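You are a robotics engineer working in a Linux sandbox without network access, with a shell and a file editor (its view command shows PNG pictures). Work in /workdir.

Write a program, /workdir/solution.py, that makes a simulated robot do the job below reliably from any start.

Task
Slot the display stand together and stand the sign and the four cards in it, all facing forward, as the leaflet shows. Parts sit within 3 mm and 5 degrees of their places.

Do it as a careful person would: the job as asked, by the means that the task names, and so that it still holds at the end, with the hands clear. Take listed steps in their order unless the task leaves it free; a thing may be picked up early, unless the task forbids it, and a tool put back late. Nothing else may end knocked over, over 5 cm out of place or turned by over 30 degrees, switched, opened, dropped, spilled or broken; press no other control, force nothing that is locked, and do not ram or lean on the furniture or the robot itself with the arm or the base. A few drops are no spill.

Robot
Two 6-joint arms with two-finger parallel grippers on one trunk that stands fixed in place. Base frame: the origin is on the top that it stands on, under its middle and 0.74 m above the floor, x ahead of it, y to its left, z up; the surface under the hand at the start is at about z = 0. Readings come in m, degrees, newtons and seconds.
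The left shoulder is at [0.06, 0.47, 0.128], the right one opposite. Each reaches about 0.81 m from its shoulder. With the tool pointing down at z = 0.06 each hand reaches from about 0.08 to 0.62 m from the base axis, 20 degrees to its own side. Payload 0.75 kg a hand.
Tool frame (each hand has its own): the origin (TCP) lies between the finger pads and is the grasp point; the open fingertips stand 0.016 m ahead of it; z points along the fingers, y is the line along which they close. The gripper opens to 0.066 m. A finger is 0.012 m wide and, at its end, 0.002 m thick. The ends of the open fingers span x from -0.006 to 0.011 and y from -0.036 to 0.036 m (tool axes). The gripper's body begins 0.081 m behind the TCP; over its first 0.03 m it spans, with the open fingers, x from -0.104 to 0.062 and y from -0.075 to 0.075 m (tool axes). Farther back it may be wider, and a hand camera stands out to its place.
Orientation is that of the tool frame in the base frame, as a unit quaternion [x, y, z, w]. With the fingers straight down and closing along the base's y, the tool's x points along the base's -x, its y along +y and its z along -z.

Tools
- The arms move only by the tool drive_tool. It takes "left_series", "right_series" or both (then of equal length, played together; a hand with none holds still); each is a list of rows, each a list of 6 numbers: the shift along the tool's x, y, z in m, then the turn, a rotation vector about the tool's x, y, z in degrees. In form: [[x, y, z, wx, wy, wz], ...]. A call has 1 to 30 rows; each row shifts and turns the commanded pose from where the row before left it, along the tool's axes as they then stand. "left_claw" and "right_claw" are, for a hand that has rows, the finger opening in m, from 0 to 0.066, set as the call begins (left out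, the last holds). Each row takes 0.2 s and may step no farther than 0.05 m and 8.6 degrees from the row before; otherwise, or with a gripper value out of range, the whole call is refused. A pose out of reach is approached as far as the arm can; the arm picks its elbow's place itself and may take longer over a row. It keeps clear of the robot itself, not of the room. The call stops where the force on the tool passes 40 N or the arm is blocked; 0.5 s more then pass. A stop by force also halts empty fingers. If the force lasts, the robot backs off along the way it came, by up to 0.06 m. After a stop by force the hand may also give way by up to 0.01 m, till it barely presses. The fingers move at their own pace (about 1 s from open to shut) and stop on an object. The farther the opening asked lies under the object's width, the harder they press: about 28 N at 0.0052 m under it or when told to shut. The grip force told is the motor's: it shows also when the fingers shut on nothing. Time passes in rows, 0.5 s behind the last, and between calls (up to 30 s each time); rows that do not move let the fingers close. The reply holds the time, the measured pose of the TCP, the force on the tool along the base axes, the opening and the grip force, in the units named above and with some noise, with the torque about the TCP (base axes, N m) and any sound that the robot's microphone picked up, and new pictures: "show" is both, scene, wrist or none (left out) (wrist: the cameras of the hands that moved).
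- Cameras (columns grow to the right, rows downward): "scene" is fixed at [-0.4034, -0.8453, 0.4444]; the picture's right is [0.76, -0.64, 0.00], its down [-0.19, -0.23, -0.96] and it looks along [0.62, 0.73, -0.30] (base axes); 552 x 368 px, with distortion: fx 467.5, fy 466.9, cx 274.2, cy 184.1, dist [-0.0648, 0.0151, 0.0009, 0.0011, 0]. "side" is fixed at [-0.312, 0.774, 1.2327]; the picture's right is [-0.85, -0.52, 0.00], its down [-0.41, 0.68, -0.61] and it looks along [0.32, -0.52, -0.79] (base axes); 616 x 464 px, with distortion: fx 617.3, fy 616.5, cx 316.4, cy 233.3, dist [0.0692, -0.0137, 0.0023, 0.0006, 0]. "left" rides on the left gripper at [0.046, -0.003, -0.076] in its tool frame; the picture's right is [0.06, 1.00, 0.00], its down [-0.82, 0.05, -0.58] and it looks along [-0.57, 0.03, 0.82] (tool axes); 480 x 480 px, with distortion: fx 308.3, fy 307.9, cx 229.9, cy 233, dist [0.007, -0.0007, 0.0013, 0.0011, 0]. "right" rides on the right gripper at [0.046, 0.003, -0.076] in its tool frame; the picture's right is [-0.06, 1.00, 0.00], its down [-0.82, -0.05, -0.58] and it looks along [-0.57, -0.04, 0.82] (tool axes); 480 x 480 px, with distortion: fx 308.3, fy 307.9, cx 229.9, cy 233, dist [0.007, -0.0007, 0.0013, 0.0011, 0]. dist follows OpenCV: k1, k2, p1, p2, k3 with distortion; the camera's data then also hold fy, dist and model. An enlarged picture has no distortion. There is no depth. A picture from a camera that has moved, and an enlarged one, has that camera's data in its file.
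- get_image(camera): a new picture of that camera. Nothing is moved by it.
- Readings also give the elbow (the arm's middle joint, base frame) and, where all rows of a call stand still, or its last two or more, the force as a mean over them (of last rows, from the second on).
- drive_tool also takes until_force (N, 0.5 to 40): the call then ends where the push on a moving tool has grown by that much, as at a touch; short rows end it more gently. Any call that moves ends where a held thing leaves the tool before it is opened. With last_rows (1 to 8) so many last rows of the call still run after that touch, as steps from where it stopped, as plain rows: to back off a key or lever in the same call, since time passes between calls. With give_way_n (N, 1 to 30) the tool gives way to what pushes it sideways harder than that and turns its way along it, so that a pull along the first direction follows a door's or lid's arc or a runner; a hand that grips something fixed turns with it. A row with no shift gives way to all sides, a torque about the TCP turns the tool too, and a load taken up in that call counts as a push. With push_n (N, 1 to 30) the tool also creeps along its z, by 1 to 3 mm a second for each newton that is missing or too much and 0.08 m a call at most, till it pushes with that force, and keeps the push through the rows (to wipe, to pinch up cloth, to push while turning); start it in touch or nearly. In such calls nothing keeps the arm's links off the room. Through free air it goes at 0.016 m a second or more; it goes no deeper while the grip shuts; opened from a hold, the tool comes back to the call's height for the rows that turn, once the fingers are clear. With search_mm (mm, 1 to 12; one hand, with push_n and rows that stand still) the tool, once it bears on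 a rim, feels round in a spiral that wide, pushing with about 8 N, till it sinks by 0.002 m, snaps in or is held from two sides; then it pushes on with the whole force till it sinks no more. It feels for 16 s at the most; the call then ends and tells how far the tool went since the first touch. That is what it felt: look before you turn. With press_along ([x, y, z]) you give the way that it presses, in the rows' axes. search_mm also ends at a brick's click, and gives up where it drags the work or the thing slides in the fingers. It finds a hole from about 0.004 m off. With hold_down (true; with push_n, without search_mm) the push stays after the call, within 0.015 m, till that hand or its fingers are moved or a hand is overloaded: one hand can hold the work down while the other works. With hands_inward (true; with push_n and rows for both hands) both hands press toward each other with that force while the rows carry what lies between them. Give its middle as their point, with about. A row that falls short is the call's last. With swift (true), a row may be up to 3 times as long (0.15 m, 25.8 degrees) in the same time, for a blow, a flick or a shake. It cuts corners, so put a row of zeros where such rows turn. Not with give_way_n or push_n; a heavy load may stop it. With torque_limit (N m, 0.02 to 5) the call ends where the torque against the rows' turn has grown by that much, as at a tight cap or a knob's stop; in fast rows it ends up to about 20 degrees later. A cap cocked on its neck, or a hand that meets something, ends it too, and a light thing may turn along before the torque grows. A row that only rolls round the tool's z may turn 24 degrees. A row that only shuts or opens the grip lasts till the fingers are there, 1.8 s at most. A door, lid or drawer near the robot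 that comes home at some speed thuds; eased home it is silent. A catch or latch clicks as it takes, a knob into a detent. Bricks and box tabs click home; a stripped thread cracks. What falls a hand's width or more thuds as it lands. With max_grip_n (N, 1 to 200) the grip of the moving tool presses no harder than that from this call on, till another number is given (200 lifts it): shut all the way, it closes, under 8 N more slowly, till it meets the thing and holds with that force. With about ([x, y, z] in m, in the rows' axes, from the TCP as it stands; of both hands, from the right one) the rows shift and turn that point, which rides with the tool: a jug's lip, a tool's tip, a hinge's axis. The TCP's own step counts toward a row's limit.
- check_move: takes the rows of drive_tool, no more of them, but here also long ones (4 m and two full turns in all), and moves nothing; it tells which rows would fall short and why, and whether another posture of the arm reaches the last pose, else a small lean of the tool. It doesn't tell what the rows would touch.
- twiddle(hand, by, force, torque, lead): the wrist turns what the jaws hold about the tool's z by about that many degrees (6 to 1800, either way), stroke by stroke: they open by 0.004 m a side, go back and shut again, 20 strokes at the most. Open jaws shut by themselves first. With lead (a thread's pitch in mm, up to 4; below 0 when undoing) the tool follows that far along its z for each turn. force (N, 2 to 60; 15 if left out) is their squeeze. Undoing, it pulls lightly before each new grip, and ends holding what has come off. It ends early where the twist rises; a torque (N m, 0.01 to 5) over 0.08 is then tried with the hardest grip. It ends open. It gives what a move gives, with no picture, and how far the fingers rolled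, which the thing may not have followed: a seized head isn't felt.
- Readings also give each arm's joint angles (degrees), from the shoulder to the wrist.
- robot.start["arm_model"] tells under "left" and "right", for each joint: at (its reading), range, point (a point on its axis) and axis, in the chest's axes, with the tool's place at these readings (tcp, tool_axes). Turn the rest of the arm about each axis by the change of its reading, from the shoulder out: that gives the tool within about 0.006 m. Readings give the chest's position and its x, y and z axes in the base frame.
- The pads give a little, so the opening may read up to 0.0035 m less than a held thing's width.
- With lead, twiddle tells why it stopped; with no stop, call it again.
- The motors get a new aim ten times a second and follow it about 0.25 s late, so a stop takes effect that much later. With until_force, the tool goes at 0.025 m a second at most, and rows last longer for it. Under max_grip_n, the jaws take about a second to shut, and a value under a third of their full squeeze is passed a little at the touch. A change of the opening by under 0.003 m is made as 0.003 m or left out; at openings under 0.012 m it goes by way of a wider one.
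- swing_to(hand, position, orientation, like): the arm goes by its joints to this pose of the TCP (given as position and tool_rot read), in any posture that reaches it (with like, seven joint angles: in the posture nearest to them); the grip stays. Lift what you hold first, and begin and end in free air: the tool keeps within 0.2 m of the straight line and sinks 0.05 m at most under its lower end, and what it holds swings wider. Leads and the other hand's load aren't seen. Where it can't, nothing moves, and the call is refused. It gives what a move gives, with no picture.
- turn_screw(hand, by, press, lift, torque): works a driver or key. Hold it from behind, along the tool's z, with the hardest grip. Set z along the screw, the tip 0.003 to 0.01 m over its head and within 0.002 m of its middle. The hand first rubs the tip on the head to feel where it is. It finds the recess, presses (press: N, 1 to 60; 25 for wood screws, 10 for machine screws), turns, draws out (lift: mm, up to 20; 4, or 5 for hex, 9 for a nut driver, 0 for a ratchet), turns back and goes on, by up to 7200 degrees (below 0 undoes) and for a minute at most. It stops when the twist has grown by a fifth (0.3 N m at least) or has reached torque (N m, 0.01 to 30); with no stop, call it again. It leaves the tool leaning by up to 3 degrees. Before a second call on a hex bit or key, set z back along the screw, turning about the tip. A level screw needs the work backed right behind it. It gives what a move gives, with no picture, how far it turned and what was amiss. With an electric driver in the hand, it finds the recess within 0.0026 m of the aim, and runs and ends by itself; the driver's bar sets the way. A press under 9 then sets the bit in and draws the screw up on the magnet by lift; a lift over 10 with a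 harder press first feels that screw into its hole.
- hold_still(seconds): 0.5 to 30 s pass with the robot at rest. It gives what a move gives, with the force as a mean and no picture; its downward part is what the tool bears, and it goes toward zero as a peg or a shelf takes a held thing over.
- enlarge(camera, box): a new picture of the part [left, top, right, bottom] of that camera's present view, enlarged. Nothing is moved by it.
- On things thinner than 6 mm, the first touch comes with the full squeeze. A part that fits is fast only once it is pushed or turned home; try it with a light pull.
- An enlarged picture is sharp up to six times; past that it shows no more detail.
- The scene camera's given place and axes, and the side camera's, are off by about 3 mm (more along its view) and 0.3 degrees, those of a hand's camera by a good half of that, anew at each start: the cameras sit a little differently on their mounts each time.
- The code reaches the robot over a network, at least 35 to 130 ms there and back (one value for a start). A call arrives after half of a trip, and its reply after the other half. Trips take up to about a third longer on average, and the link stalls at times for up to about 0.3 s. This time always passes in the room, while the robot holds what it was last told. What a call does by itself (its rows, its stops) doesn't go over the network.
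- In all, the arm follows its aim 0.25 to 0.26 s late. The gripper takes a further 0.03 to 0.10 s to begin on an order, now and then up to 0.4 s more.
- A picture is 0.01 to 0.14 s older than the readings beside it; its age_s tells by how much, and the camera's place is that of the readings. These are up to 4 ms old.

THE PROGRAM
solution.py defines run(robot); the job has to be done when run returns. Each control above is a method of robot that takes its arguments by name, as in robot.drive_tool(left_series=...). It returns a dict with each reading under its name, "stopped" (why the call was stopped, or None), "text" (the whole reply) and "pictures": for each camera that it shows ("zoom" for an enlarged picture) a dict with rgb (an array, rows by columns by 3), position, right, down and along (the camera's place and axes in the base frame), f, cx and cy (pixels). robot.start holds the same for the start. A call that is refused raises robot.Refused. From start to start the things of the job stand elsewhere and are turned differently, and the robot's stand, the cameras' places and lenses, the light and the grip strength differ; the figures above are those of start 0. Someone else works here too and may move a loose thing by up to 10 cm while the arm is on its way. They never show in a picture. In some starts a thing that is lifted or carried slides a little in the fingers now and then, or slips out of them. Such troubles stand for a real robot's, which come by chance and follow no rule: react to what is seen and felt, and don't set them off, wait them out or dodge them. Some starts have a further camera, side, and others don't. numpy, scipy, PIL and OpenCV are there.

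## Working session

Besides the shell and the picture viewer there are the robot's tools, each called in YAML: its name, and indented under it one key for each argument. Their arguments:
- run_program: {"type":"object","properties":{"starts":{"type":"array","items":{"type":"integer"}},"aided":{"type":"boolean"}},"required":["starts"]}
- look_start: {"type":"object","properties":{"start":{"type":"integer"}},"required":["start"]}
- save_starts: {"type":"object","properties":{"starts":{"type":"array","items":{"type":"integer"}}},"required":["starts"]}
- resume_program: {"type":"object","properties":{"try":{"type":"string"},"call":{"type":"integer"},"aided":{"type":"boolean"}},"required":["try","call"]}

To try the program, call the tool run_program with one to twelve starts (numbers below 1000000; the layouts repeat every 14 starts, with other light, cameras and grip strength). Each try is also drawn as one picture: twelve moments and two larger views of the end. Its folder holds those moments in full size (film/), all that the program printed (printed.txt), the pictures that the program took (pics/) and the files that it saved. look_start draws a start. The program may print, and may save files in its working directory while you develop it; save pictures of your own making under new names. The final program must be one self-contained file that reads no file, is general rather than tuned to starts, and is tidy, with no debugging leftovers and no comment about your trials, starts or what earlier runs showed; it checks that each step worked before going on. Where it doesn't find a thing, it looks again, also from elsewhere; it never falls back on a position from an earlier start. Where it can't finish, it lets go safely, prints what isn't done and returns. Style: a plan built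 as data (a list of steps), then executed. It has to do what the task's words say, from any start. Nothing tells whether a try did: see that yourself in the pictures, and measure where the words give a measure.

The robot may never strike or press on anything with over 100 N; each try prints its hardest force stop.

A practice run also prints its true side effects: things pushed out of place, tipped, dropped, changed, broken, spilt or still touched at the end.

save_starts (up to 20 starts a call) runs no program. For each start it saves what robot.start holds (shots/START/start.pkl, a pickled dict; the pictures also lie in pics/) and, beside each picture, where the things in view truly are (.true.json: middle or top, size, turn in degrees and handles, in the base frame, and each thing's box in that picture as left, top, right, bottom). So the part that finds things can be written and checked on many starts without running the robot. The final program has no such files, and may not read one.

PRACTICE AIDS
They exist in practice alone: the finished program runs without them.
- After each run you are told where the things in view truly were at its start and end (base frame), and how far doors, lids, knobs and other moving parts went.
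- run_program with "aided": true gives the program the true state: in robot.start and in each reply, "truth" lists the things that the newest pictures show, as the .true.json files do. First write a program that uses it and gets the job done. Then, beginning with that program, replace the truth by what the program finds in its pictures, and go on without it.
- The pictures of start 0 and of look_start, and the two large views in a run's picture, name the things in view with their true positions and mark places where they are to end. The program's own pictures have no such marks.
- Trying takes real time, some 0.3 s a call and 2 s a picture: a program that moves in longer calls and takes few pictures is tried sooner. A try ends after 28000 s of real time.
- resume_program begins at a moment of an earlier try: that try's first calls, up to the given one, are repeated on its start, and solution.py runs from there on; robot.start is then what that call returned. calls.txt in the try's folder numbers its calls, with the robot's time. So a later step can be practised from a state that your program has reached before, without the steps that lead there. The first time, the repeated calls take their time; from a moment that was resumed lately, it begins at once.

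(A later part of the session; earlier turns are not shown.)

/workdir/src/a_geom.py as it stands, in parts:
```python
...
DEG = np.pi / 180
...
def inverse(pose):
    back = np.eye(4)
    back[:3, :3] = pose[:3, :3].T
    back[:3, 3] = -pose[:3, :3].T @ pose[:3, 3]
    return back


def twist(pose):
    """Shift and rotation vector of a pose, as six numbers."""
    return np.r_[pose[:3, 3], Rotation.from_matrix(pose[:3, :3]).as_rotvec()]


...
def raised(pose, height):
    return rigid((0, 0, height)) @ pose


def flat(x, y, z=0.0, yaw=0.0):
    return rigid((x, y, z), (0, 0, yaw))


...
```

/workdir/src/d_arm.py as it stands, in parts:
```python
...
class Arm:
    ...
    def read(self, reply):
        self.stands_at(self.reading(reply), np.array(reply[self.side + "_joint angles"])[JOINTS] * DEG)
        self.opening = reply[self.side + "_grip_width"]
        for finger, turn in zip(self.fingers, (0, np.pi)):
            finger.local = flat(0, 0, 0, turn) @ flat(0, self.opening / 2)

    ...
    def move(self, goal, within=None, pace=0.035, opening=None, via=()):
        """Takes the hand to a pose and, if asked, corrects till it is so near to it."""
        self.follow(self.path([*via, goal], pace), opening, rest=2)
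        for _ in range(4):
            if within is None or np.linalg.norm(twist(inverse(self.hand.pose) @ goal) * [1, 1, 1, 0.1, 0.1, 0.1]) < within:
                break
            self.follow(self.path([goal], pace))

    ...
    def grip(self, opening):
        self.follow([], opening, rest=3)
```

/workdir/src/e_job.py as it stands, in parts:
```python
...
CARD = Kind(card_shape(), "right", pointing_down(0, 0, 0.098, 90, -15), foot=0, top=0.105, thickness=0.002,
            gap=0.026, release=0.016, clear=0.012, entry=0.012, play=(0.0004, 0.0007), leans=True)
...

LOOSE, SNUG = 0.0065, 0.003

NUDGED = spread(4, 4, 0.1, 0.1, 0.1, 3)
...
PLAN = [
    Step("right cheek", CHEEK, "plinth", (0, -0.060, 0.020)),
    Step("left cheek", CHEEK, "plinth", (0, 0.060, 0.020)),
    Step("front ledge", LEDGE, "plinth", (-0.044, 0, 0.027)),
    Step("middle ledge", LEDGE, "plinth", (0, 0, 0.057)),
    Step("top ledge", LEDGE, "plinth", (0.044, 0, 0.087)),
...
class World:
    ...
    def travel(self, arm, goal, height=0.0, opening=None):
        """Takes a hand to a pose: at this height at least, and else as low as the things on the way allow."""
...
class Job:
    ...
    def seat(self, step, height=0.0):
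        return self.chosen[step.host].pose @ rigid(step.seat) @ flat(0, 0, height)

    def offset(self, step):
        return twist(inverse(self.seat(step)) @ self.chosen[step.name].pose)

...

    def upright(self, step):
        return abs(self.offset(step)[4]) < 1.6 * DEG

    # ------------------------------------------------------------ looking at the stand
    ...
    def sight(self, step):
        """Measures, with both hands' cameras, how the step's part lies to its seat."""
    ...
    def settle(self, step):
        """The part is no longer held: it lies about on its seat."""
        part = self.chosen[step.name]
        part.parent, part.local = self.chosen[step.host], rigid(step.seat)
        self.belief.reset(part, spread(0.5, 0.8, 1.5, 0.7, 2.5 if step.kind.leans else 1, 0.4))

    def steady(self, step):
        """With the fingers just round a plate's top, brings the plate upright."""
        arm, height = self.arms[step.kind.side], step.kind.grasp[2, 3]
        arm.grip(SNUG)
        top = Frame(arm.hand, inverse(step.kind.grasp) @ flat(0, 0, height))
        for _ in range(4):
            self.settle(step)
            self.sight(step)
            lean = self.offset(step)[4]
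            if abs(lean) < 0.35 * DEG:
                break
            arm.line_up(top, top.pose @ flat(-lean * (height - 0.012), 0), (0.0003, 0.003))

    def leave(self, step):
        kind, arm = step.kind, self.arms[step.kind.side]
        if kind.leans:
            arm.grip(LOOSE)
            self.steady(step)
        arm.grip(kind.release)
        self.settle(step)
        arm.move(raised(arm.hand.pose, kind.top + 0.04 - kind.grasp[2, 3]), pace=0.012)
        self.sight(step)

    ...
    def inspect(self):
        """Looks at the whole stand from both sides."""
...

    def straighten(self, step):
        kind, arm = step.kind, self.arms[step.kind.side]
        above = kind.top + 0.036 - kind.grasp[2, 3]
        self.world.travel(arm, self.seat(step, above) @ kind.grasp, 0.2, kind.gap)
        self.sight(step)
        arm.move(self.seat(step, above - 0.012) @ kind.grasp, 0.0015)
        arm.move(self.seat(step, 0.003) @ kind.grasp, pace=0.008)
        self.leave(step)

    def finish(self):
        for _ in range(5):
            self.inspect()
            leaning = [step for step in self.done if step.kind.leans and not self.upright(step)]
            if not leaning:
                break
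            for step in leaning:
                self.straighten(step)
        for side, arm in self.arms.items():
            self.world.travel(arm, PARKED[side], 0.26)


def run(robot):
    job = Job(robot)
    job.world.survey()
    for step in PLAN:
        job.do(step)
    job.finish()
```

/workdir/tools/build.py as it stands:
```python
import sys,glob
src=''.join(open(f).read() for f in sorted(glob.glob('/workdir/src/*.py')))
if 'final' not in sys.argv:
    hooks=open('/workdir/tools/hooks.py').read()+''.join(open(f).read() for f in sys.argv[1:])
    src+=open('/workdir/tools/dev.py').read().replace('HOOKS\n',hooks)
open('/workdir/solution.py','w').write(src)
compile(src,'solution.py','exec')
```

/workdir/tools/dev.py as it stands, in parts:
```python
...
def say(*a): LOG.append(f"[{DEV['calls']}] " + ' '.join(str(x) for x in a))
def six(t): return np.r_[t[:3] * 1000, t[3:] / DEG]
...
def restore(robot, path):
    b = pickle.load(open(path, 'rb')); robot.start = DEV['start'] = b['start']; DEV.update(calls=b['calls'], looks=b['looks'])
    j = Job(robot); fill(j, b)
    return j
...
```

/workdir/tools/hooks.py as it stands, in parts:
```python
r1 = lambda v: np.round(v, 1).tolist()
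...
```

View /workdir/scratch/m.png

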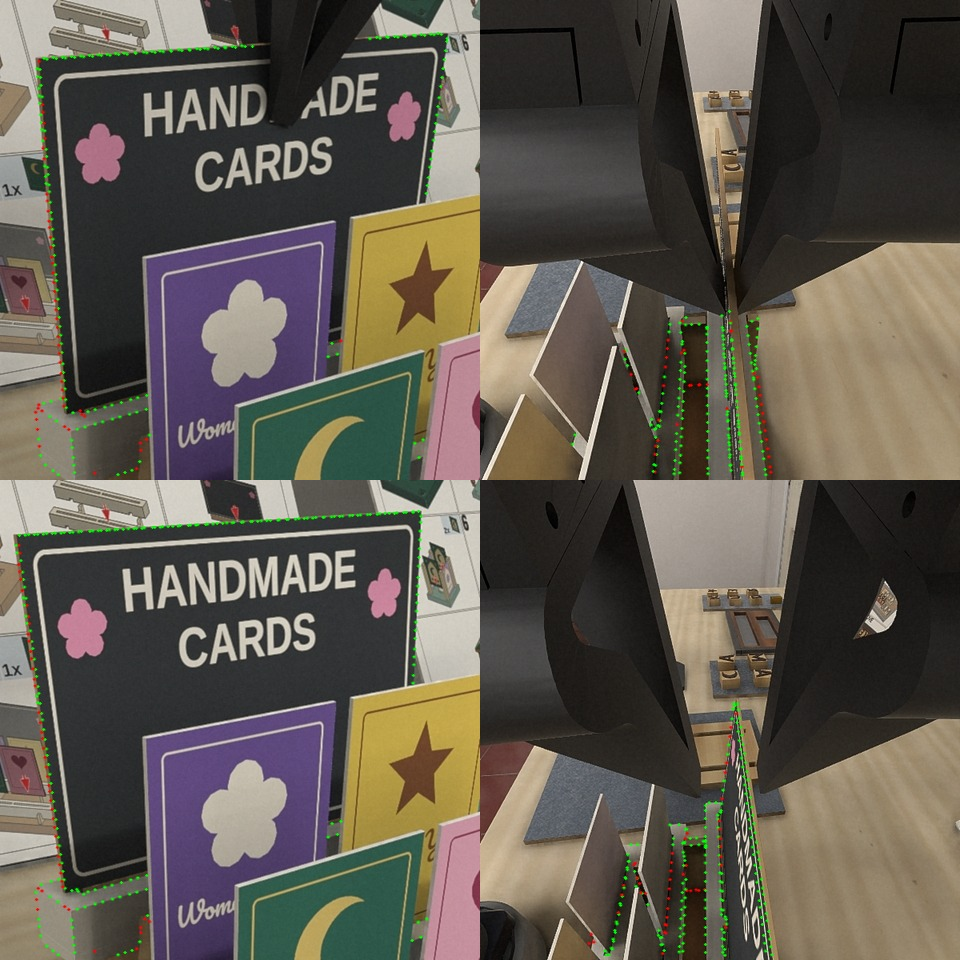

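```bash
cd /workdir; cat > scratch/ex1.py <<'E'
def truth_of(word):
    for t in DEV['last'].get('truth', []):
        if word in str(t.get('name','')) or word in str(t.get('what','')): return t
def run(robot):
    j = restore(robot, '/workdir/runs/016_start29/snap0461.pkl')
    step = [s for s in PLAN if s.name == 'sign'][0]
    kind, arm = step.kind, j.arms['right']
    def note(tag):
        j.settle(step); j.sight(step)
        t = truth_of('sign')
        say('NOTE', tag, r1(six(j.offset(step))), 'hand', r1(six(twist(inverse(j.seat(step)) @ arm.hand.pose @ inverse(kind.grasp) @ flat(0,0,0.108)))), t and (t.get('centre'), t.get('tilt')))
    for k in range(4):
        above = kind.top + 0.036 - kind.grasp[2, 3]
        j.world.travel(arm, j.seat(step, above) @ kind.grasp, 0.2, kind.gap)
        note('before')
        if k == 0: say(DEV['last'].get('truth'))
        arm.move(j.seat(step, above - 0.012) @ kind.grasp, 0.0015)
        arm.move(j.seat(step, 0.003) @ kind.grasp, pace=0.008)
        arm.grip(LOOSE); note('loose')
        j.steady(step); note('steady')
        arm.grip(0.0065); note('open 6.5')
        arm.grip(0.018); note('open 18')
        arm.move(raised(arm.hand.pose, kind.top + 0.04 - kind.grasp[2, 3]), pace=0.012); note('risen')
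E
python3 tools/build.py scratch/ex1.py; ls runs | tail -3; head -3 runs/016_start29/calls.txt; sed -n 460,463p runs/016_start29/calls.txt | cut -c1-200
```

```text
016_start28
016_start29
016_start30
1 5.6 s drive_tool
2 5.7 s enlarge
3 11.5 s drive_tool
460 599.0 s drive_tool
461 599.1 s enlarge
462 604.1 s drive_tool
463 604.2 s enlarge
```

resume_program:
  try: "016_start29"
  call: 461
  aided: true

```text
start 29: the program ran to its end; ended at 718 s after 147 calls; force stops 0; side effects: none; picture: runs/017_start29/film.png
truly, at the start (base frame, m): oak plinth middle [0.156, -0.006, 0.01], turned -93.0 degrees; stepped cheek middle [0.212, 0.275, 0.054], turned -88.0 degrees; stepped cheek middle [0.214, 0.205, 0.054], turned -88.0 degrees; slotted ledge middle [0.001, 0.236, 0.019], turned -87.0 degrees; slotted ledge middle [0.057, 0.234, 0.019], turned -90.0 degrees; slotted ledge middle [0.113, 0.232, 0.019], turned -86.0 degrees; green stall card middle [0.072, -0.296, 0.061], turned -97.0 degrees; pink stall card middle [0.015, -0.183, 0.061], turned -97.0 degrees; purple stall card middle [0.002, -0.288, 0.061], turned -97.0 degrees; yellow stall card middle [0.084, -0.191, 0.061], turned -97.0 degrees; stall sign middle [0.151, -0.252, 0.069], turned -97.0 degrees; letter i type block middle [0.377, 0.495, 0.02], turned -98.0 degrees; letter b type block middle [0.377, 0.429, 0.02], turned -96.0 degrees; lantern post middle [0.305, -0.517, 0.065], turned -90.0 degrees; brass wedge middle [0.441, 0.495, 0.018], turned -95.0 degrees; letter m type block middle [0.313, 0.495, 0.02], turned -87.0 degrees
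truly, at the end (base frame, m): oak plinth middle [0.156, -0.004, 0.01], turned -92.0 degrees; stepped cheek middle [0.158, 0.056, 0.054], turned -92.0 degrees; stepped cheek middle [0.153, -0.064, 0.054], turned -92.0 degrees; slotted ledge middle [0.199, -0.007, 0.098], turned -92.0 degrees; slotted ledge middle [0.156, -0.004, 0.068], turned -92.0 degrees; slotted ledge middle [0.112, -0.003, 0.038], turned -92.0 degrees; green stall card middle [0.113, 0.038, 0.09], turned -92.0 degrees; pink stall card middle [0.11, -0.044, 0.09], turned -93.0 degrees; purple stall card middle [0.158, 0.036, 0.12], turned -92.0 degrees; yellow stall card middle [0.154, -0.045, 0.12], turned -92.0 degrees; stall sign middle [0.195, -0.006, 0.158], turned -92.0 degrees; stand parts board middle [0.133, 0.237, 0.01], turned -88.0 degrees; stall card rack middle [0.079, -0.245, 0.01], turned -96.0 degrees; green t-shirt middle [0.304, -0.292, 0.023], its own corners (two of the hem, then the upper outer ends) [[0.215, -0.312, 0.002], [0.285, -0.371, 0.015], [0.359, -0.38, 0.011], [0.269, -0.191, 0.001]], the middle of its top edge [0.411, -0.325, 0.014], 24% lying open; display stand leaflet middle [0.55, -0.117, 0.133], turned -99.0 degrees; crescent type block middle [0.249, 0.429, 0.02], turned -86.0 degrees
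```

```bash
cd /workdir; grep "NOTE\|truth\|name" runs/017_start29/log.txt | cut -c1-260; grep -A30 -m1 "NOTE before" runs/017_start29/log.txt | cut -c1-160 | head -0
```

```text
[464] NOTE before [0.3, -0.1, -0.1, 0.1, 5.1, 0.3] hand [0.2, 1.4, 158.5, -0.3, 0.0, 0.1] ([0.204, -0.007, 0.158], 5)
[464] [{'name': 'oak plinth', 'centre': [0.156, -0.004, 0.01], 'size': [0.2, 0.14, 0.02], 'yaw': -92.0, 'tilt': 0, 'foot_top_z': [0.0, 0.02]}, {'name': 'stepped cheek', 'centre': [0.158, 0.056, 0.054], 'size': [0.006, 0.132, 0.092], 'yaw': -92.0, 'tilt': 0, 'f
[470] NOTE loose [-0.1, 0.2, -0.2, 0.1, 0.0, -0.0] hand [-1.1, -2.1, 111.4, 0.4, 0.1, 0.2] ([0.199, -0.006, 0.158], 0)
[493] NOTE steady [-0.3, -0.2, -0.2, 0.1, -0.8, -0.0] hand [-1.6, -6.2, 113.5, 0.3, -0.7, -0.0] ([0.198, -0.006, 0.158], 1)
[496] NOTE open 6.5 [0.0, -0.6, -0.3, 0.1, -2.0, -0.1] hand [-1.6, -6.7, 113.9, 0.2, -0.6, 0.0] ([0.197, -0.006, 0.158], 3)
[499] NOTE open 18 [-0.1, -0.4, -0.2, 0.1, -2.1, 0.0] hand [-1.7, -6.6, 114.5, 0.2, -0.6, 0.1] ([0.196, -0.006, 0.158], 3)
[502] NOTE risen [0.2, -0.2, -0.3, 0.2, -2.4, 0.2] hand [-1.3, -7.6, 169.2, -0.4, -0.9, -0.0] ([0.196, -0.006, 0.158], 3)
[505] NOTE before [0.3, -0.1, -0.5, 0.2, -1.5, 0.8] hand [-1.5, 1.1, 155.7, -0.5, 0.3, 0.0] ([0.196, -0.006, 0.158], 3)
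[513] NOTE loose [-0.1, -0.4, -0.2, 0.1, -2.0, -0.0] hand [-3.3, -1.2, 112.9, -0.1, 0.1, 0.0] ([0.196, -0.006, 0.158], 3)
[539] NOTE steady [-0.2, -0.4, -0.1, 0.1, -0.8, -0.0] hand [-1.7, -4.4, 113.2, 0.3, -0.5, 0.4] ([0.198, -0.006, 0.158], 2)
[542] NOTE open 6.5 [-0.1, -0.4, -0.1, 0.1, -1.7, -0.0] hand [-1.3, -3.0, 113.3, 0.7, -0.9, 0.4] ([0.197, -0.006, 0.158], 2)
[545] NOTE open 18 [0.1, -0.4, -0.2, 0.1, -2.3, 0.0] hand [-1.3, -3.0, 112.4, 0.8, -0.8, 0.4] ([0.196, -0.006, 0.158], 3)
[548] NOTE risen [0.2, -0.1, -0.2, 0.2, -2.6, 0.2] hand [-0.7, -3.0, 170.0, 0.4, -1.1, 0.1] ([0.196, -0.006, 0.158], 3)
[551] NOTE before [0.3, -0.1, -0.2, 0.2, -2.6, 0.2] hand [-1.1, -1.1, 155.7, -0.5, -0.0, 0.0] ([0.196, -0.006, 0.158], 3)
[558] NOTE loose [0.0, -0.5, -0.2, 0.1, -2.2, -0.0] hand [-2.8, 0.9, 111.6, 0.1, 0.3, -0.2] ([0.196, -0.006, 0.158], 3)
[573] NOTE steady [0.0, -0.1, -0.1, 0.1, 0.2, 0.0] hand [-0.5, -0.9, 112.5, 0.4, -0.6, -0.4] ([0.199, -0.006, 0.158], 0)
[576] NOTE open 6.5 [-0.1, -0.5, -0.2, 0.0, -1.6, -0.1] hand [-1.0, -1.2, 113.0, 0.3, -0.1, 0.2] ([0.197, -0.006, 0.158], 2)
[579] NOTE open 18 [0.4, -0.3, -0.2, 0.1, -4.6, 0.1] hand [-0.5, -1.3, 113.2, 0.3, -0.4, 0.2] ([0.195, -0.006, 0.158], 5)
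[582] NOTE risen [0.3, -0.0, -0.2, 0.2, -3.9, 0.2] hand [1.0, -1.2, 168.0, -0.3, -0.5, 0.1] ([0.195, -0.006, 0.158], 4)
[585] NOTE before [0.4, -0.1, -0.1, 0.1, -4.0, 0.2] hand [-1.1, -1.0, 157.6, -0.5, 0.1, -0.1] ([0.195, -0.006, 0.158], 4)
[594] NOTE loose [-0.0, -0.4, -0.0, 0.0, -1.2, -0.1] hand [0.4, -1.2, 108.5, 0.3, 0.1, -0.1] ([0.198, -0.006, 0.158], 2)
[599] NOTE steady [-0.0, -0.1, 0.1, 0.0, -0.3, -0.1] hand [0.4, -2.3, 107.8, 0.7, 0.0, -0.3] ([0.199, -0.006, 0.158], 1)
[602] NOTE open 6.5 [0.3, 0.4, 0.3, -0.1, -2.1, 0.0] hand [0.5, -1.9, 107.4, 0.6, 0.1, -0.2] ([0.198, -0.006, 0.158], 2)
[605] NOTE open 18 [0.5, -1.8, -1.4, 0.0, -1.0, -0.3] hand [0.2, -2.4, 107.6, 0.4, 0.1, -0.1] ([0.195, -0.006, 0.158], 5)
[608] NOTE risen [0.2, -0.2, -0.1, 0.1, -3.7, 0.1] hand [1.0, -2.1, 160.8, -0.2, 0.0, 0.1] ([0.195, -0.006, 0.158], 4)
```

```bash
cd /workdir; cp -r src old/src3; python3 - <<'E'
import re
p='src/e_job.py'; s=open(p).read()
a=s.index('    def steady(self, step):'); b=s.index('    def leave(self, step):')
s=s[:a]+s[b:]
s=s.replace('''            arm.grip(LOOSE)
            self.steady(step)
''','''            arm.grip(LOOSE)
''')
s=s.replace("LOOSE, SNUG = 0.0065, 0.003\n","LOOSE, FORK = 0.0065, 0.018\nFULL_LEAN, PROPPED, RESTING = 4.8 * DEG, 1.6 * DEG, -0.8 * DEG\n")
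a=s.index('    def straighten(self, step):'); b=s.index('    def finish(self):')
s=s[:a]+'''    def straighten(self, step):
        """Tips a leaning plate, with one finger, to just past upright.

        At full lean its foot lies against the slot's other wall, and that wall then keeps it from falling on.
        """
        kind, arm = step.kind, self.arms[step.kind.side]
        way, lever, free = np.sign(self.lean(step)), kind.top - 0.008, (FORK - kind.thickness) / 2

        def fork(lean, aside=0.0, height=0.004):
            return self.seat(step) @ flat(way * (lean * lever + aside), 0, kind.top + height - kind.grasp[2, 3]) @ kind.grasp

        self.world.travel(arm, fork(abs(self.lean(step)), height=0.036), 0.2, FORK)
        self.sight(step)
        arm.move(fork(way * self.lean(step), height=0.024), 0.0015)
        arm.move(fork(way * self.lean(step)), pace=0.006)
        if way * self.lean(step) < FULL_LEAN - DEG:
            arm.move(fork(FULL_LEAN, free), pace=0.003)
        arm.move(fork(PROPPED, -free), pace=0.003)
        for _ in range(3):
            self.settle(step)
            self.sight(step)
            short = way * self.lean(step) - RESTING
            if short < 0.5 * DEG or arm.opening < LOOSE:
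                break
            arm.grip(max(arm.opening - 2 * short * lever, 2 * kind.thickness))
        arm.grip(FORK)
        arm.move(raised(arm.hand.pose, 0.035), pace=0.008)

'''+s[b:]
s=s.replace('''    def upright(self, step):
        return abs(self.offset(step)[4]) < 1.6 * DEG
''','''    def lean(self, step):
        return self.offset(step)[4]

    def upright(self, step):
        return abs(self.lean(step)) < 1.6 * DEG
''')
open(p,'w').write(s)
E
cat > scratch/ex1.py <<'E'
def truth_of(word):
    for t in DEV['last'].get('truth', []):
        if word in str(t.get('name','')): return t
def run(robot):
    j = restore(robot, '/workdir/runs/016_start29/snap0461.pkl')
    arm = j.arms['right']
    def note(tag, step):
        j.settle(step); j.sight(step)
        t = truth_of(step.name.split()[0] + (' stall' if step.kind is CARD else ''))
        say('NOTE', step.name, tag, r1(six(j.offset(step))), t and (t.get('centre'), t.get('tilt')))
    def topple(step, lean):
        kind = step.kind
        def fork(x, h): return j.seat(step) @ flat(x, 0, kind.top + h - kind.grasp[2, 3]) @ kind.grasp
        x = j.lean(step) * kind.top
        j.world.travel(arm, fork(x, 0.036), 0.2, 0.012)
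        j.sight(step)
        arm.move(fork(x, 0.024), 0.0015); arm.move(fork(x, 0.004), pace=0.006)
        arm.move(fork(lean * DEG * kind.top + np.sign(lean) * 0.005, 0.004), pace=0.004)
        arm.move(raised(arm.hand.pose, 0.035), pace=0.008)
        note('toppled', step)
    S = {s.name.split()[0]: s for s in PLAN if s.kind.leans}
    for name, lean in [('sign', None), ('sign', -4.8), ('sign', 2.5), ('sign', -2.5), ('green', 4.8), ('pink', -4.8), ('pink', 2.5), ('purple', 4.8), ('yellow', -4.8), ('yellow', 2.5), ('purple', -2.5), ('sign', 4.8)]:
        step = S[name]
        if lean: topple(step, lean)
        j.straighten(step)
        note('after', step)
        j.inspect()
E
python3 tools/build.py scratch/ex1.py
```

```text
(no output)
```

resume_program:
  try: "016_start29"
  call: 461
  aided: true

```text
start 29: the program ran to its end; ended at 1026 s after 352 calls; force stops 0; side effects: none; picture: runs/018_start29/film.png
truly, at the start (base frame, m): oak plinth middle [0.156, -0.006, 0.01], turned -93.0 degrees; stepped cheek middle [0.212, 0.275, 0.054], turned -88.0 degrees; stepped cheek middle [0.214, 0.205, 0.054], turned -88.0 degrees; slotted ledge middle [0.001, 0.236, 0.019], turned -87.0 degrees; slotted ledge middle [0.057, 0.234, 0.019], turned -90.0 degrees; slotted ledge middle [0.113, 0.232, 0.019], turned -86.0 degrees; green stall card middle [0.072, -0.296, 0.061], turned -97.0 degrees; pink stall card middle [0.015, -0.183, 0.061], turned -97.0 degrees; purple stall card middle [0.002, -0.288, 0.061], turned -97.0 degrees; yellow stall card middle [0.084, -0.191, 0.061], turned -97.0 degrees; stall sign middle [0.151, -0.252, 0.069], turned -97.0 degrees; letter i type block middle [0.377, 0.495, 0.02], turned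 -98.0 degrees; letter b type block middle [0.377, 0.429, 0.02], turned -96.0 degrees; lantern post middle [0.305, -0.517, 0.065], turned -90.0 degrees; brass wedge middle [0.441, 0.495, 0.018], turned -95.0 degrees; letter m type block middle [0.313, 0.495, 0.02], turned -87.0 degrees
truly, at the end (base frame, m): oak plinth middle [0.156, -0.004, 0.01], turned -92.0 degrees; stepped cheek middle [0.158, 0.056, 0.054], turned -92.0 degrees; stepped cheek middle [0.153, -0.064, 0.054], turned -92.0 degrees; slotted ledge middle [0.199, -0.007, 0.098], turned -92.0 degrees; slotted ledge middle [0.156, -0.004, 0.068], turned -92.0 degrees; slotted ledge middle [0.112, -0.003, 0.038], turned -92.0 degrees; green stall card middle [0.111, 0.038, 0.089], turned -92.0 degrees; pink stall card middle [0.108, -0.044, 0.09], turned -92.0 degrees; purple stall card middle [0.158, 0.036, 0.12], turned -92.0 degrees; yellow stall card middle [0.153, -0.045, 0.12], turned -92.0 degrees; stall sign middle [0.198, -0.006, 0.158], turned -92.0 degrees; stall card rack middle [0.079, -0.245, 0.01], turned -96.0 degrees; stand parts board middle [0.133, 0.237, 0.01], turned -88.0 degrees; green t-shirt middle [0.304, -0.292, 0.023], its own corners (two of the hem, then the upper outer ends) [[0.215, -0.312, 0.002], [0.285, -0.371, 0.015], [0.359, -0.38, 0.011], [0.269, -0.191, 0.001]], the middle of its top edge [0.411, -0.325, 0.014], 24% lying open; lantern post middle [0.25, -0.517, 0.065], turned -90.0 degrees; crescent type block middle [0.249, 0.429, 0.02], turned -86.0 degrees
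```

```bash
cd /workdir; grep "NOTE\|leans\|grip\|offset\|=====\|Error" runs/018_start29/log.txt | sed "s/ card//g; s/'//g" | awk '/offset/{printf " (%s)", $7; next} /grip/{printf " g%.1f>%.1f", $3*1000, $4*1000; next} /=====/{printf "\n  S:"; next} {printf "\n%s", $0}' | cut -c1-200
```

```text
  S: (5.7,) (1.2,) g10.0>10.1 (-1.1,) g18.0>18.1 (-0.2,)
[477] NOTE sign after [-0.8, -0.1, -0.5, 0.2, -0.2, 0.1] ([0.198, -0.006, 0.158], 1)
[480]   leans {sign: -0.8, purple: 0.2, yellow: 0.4, green: 0.0, pink: -0.1} (-0.4,) (-4.7,)
[491] NOTE sign toppled [0.1, 0.1, -0.3, 0.2, -4.7, 0.2] ([0.194, -0.006, 0.158], 5)
  S: (-4.9,) (-1.4,) g8.8>9.1 (1.4,) g18.0>18.2 (1.4,)
[507] NOTE sign after [0.1, -0.0, -0.1, 0.1, 1.4, 0.0] ([0.201, -0.006, 0.158], 1)
[510]   leans {sign: 1.2, purple: 0.4, yellow: 0.4, green: -0.0, pink: -0.2} (1.5,) (4.1,)
[523] NOTE sign toppled [-0.3, -0.1, -0.1, 0.1, 4.1, 0.1] ([0.203, -0.006, 0.158], 4)
  S: (4.0,) (-3.6,) g18.0>18.4 (-5.0,)
[535] NOTE sign after [0.3, 0.0, -0.1, 0.1, -5.0, 0.1] ([0.194, -0.006, 0.158], 5)
[538]   leans {sign: -5.1, purple: 0.4, yellow: 0.4, green: -0.0, pink: -0.3} (-5.0,) (-4.9,)
[549] NOTE sign toppled [0.5, 0.0, -0.4, 0.1, -4.9, 0.2] ([0.194, -0.006, 0.158], 5)
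  S: (-4.9,) (-2.8,) g4.0>4.6 (0.4,) g18.0>17.7 (1.3,)
[565] NOTE sign after [-0.1, -0.0, 0.0, 0.1, 1.3, 0.0] ([0.2, -0.006, 0.158], 1)
[568]   leans {sign: 1.2, purple: 0.4, yellow: 0.4, green: -0.0, pink: -0.3} (-0.1,) (3.7,)
[577] NOTE green toppled [-0.0, -0.8, -0.0, -0.1, 3.7, -0.1] ([0.116, 0.038, 0.089], 4)
  S: (3.7,) (1.8,) g9.5>8.7 (-1.7,) g18.0>17.9 (-1.8,)
[593] NOTE green after [0.0, -0.7, 0.0, -0.0, -1.8, -0.1] ([0.112, 0.038, 0.09], 1)
[596]   leans {sign: 2.0, purple: 2.6, yellow: 0.2, green: -1.7, pink: -0.3} (-0.3,) (-5.0,)
[605] NOTE pink toppled [0.4, -0.3, 0.1, 0.0, -5.0, -0.1] ([0.106, -0.044, 0.089], 5)
  S: (-5.1,) (-2.2,) g7.6>7.2 (1.1,) g18.0>18.2 (1.1,)
[620] NOTE pink after [0.1, -0.2, 0.2, 0.1, 1.1, -0.1] ([0.111, -0.044, 0.09], 1)
[623]   leans {sign: 2.4, purple: 2.7, yellow: 0.2, green: -1.9, pink: 1.3} (1.2,) (2.2,)
[632] NOTE pink toppled [-0.1, -0.2, 0.2, -0.0, 2.2, -0.0] ([0.112, -0.044, 0.089], 2)
  S: (2.2,) (1.9,) g9.4>8.9 (-1.1,) g18.0>18.1 (-1.3,)
[650] NOTE pink after [-0.1, -0.3, 0.1, 0.1, -1.3, 0.1] ([0.109, -0.044, 0.09], 1)
[653]   leans {sign: 3.3, purple: 3.0, yellow: 3.5, green: -2.1, pink: -1.3} (3.1,) (4.0,)
[666] NOTE purple toppled [-0.0, -0.4, 0.5, -0.7, 4.0, 0.1] ([0.161, 0.036, 0.119], 5)
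  S: (5.1,) (1.2,) g11.5>11.2 (-1.4,) g18.0>18.2 (-1.3,)
[685] NOTE purple after [-0.1, -0.3, 0.1, -0.1, -1.3, -0.1] ([0.156, 0.036, 0.12], 2)
[688]   leans {sign: 3.5, purple: -1.2, yellow: 4.0, green: -2.3, pink: -1.4} (4.3,) (-5.0,)
[699] NOTE yellow toppled [0.5, 0.3, 0.0, -0.0, -5.0, -0.1] ([0.15, -0.045, 0.119], 5)
  S: (-5.0,) (-2.7,) g6.5>6.7 (0.9,) g18.0>17.7 (1.4,)
[716] NOTE yellow after [-0.0, 1.0, -0.1, 0.4, 1.4, -0.1] ([0.155, -0.045, 0.12], 1)
[719]   leans {sign: 4.0, purple: -2.3, yellow: 1.4, green: -2.5, pink: -1.5} (1.5,) (3.9,)
[732] NOTE yellow toppled [-0.4, 1.3, -0.1, 0.8, 3.9, -0.1] ([0.157, -0.045, 0.119], 3)
  S: (4.0,) (-0.6,) g18.0>17.7 (-0.9,)
[745] NOTE yellow after [-0.1, 0.2, -0.0, 0.0, -0.9, -0.0] ([0.153, -0.045, 0.12], 1)
[748]   leans {sign: 3.9, purple: -2.5, yellow: -0.9, green: -2.7, pink: -1.6} (-2.6,) (-4.6,)
[761] NOTE purple toppled [0.3, -0.1, 0.0, 0.0, -4.6, 0.0] ([0.153, 0.036, 0.119], 5)
  S: (-4.6,) (-2.3,) g7.3>7.2 (1.1,) g18.0>18.2 (1.3,)
[776] NOTE purple after [-0.1, 0.1, 0.4, 0.2, 1.3, -0.1] ([0.158, 0.036, 0.12], 1)
[779]   leans {sign: 4.8, purple: 1.3, yellow: -0.9, green: -3.1, pink: -1.7} (4.9,) (4.6,)
[791] NOTE sign toppled [-0.0, 0.4, 0.1, 0.0, 4.6, 0.3] ([0.205, -0.006, 0.158], 5)
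  S: (5.1,) (0.4,) g13.2>12.9 (-1.0,) g18.0>17.9 (-0.2,)
[810] NOTE sign after [-0.3, -0.4, -0.3, -0.0, -0.2, 0.0] ([0.198, -0.006, 0.158], 1)
[813]   leans {sign: -0.5, purple: 1.1, yellow: -1.1, green: -3.5, pink: -1.8}
```

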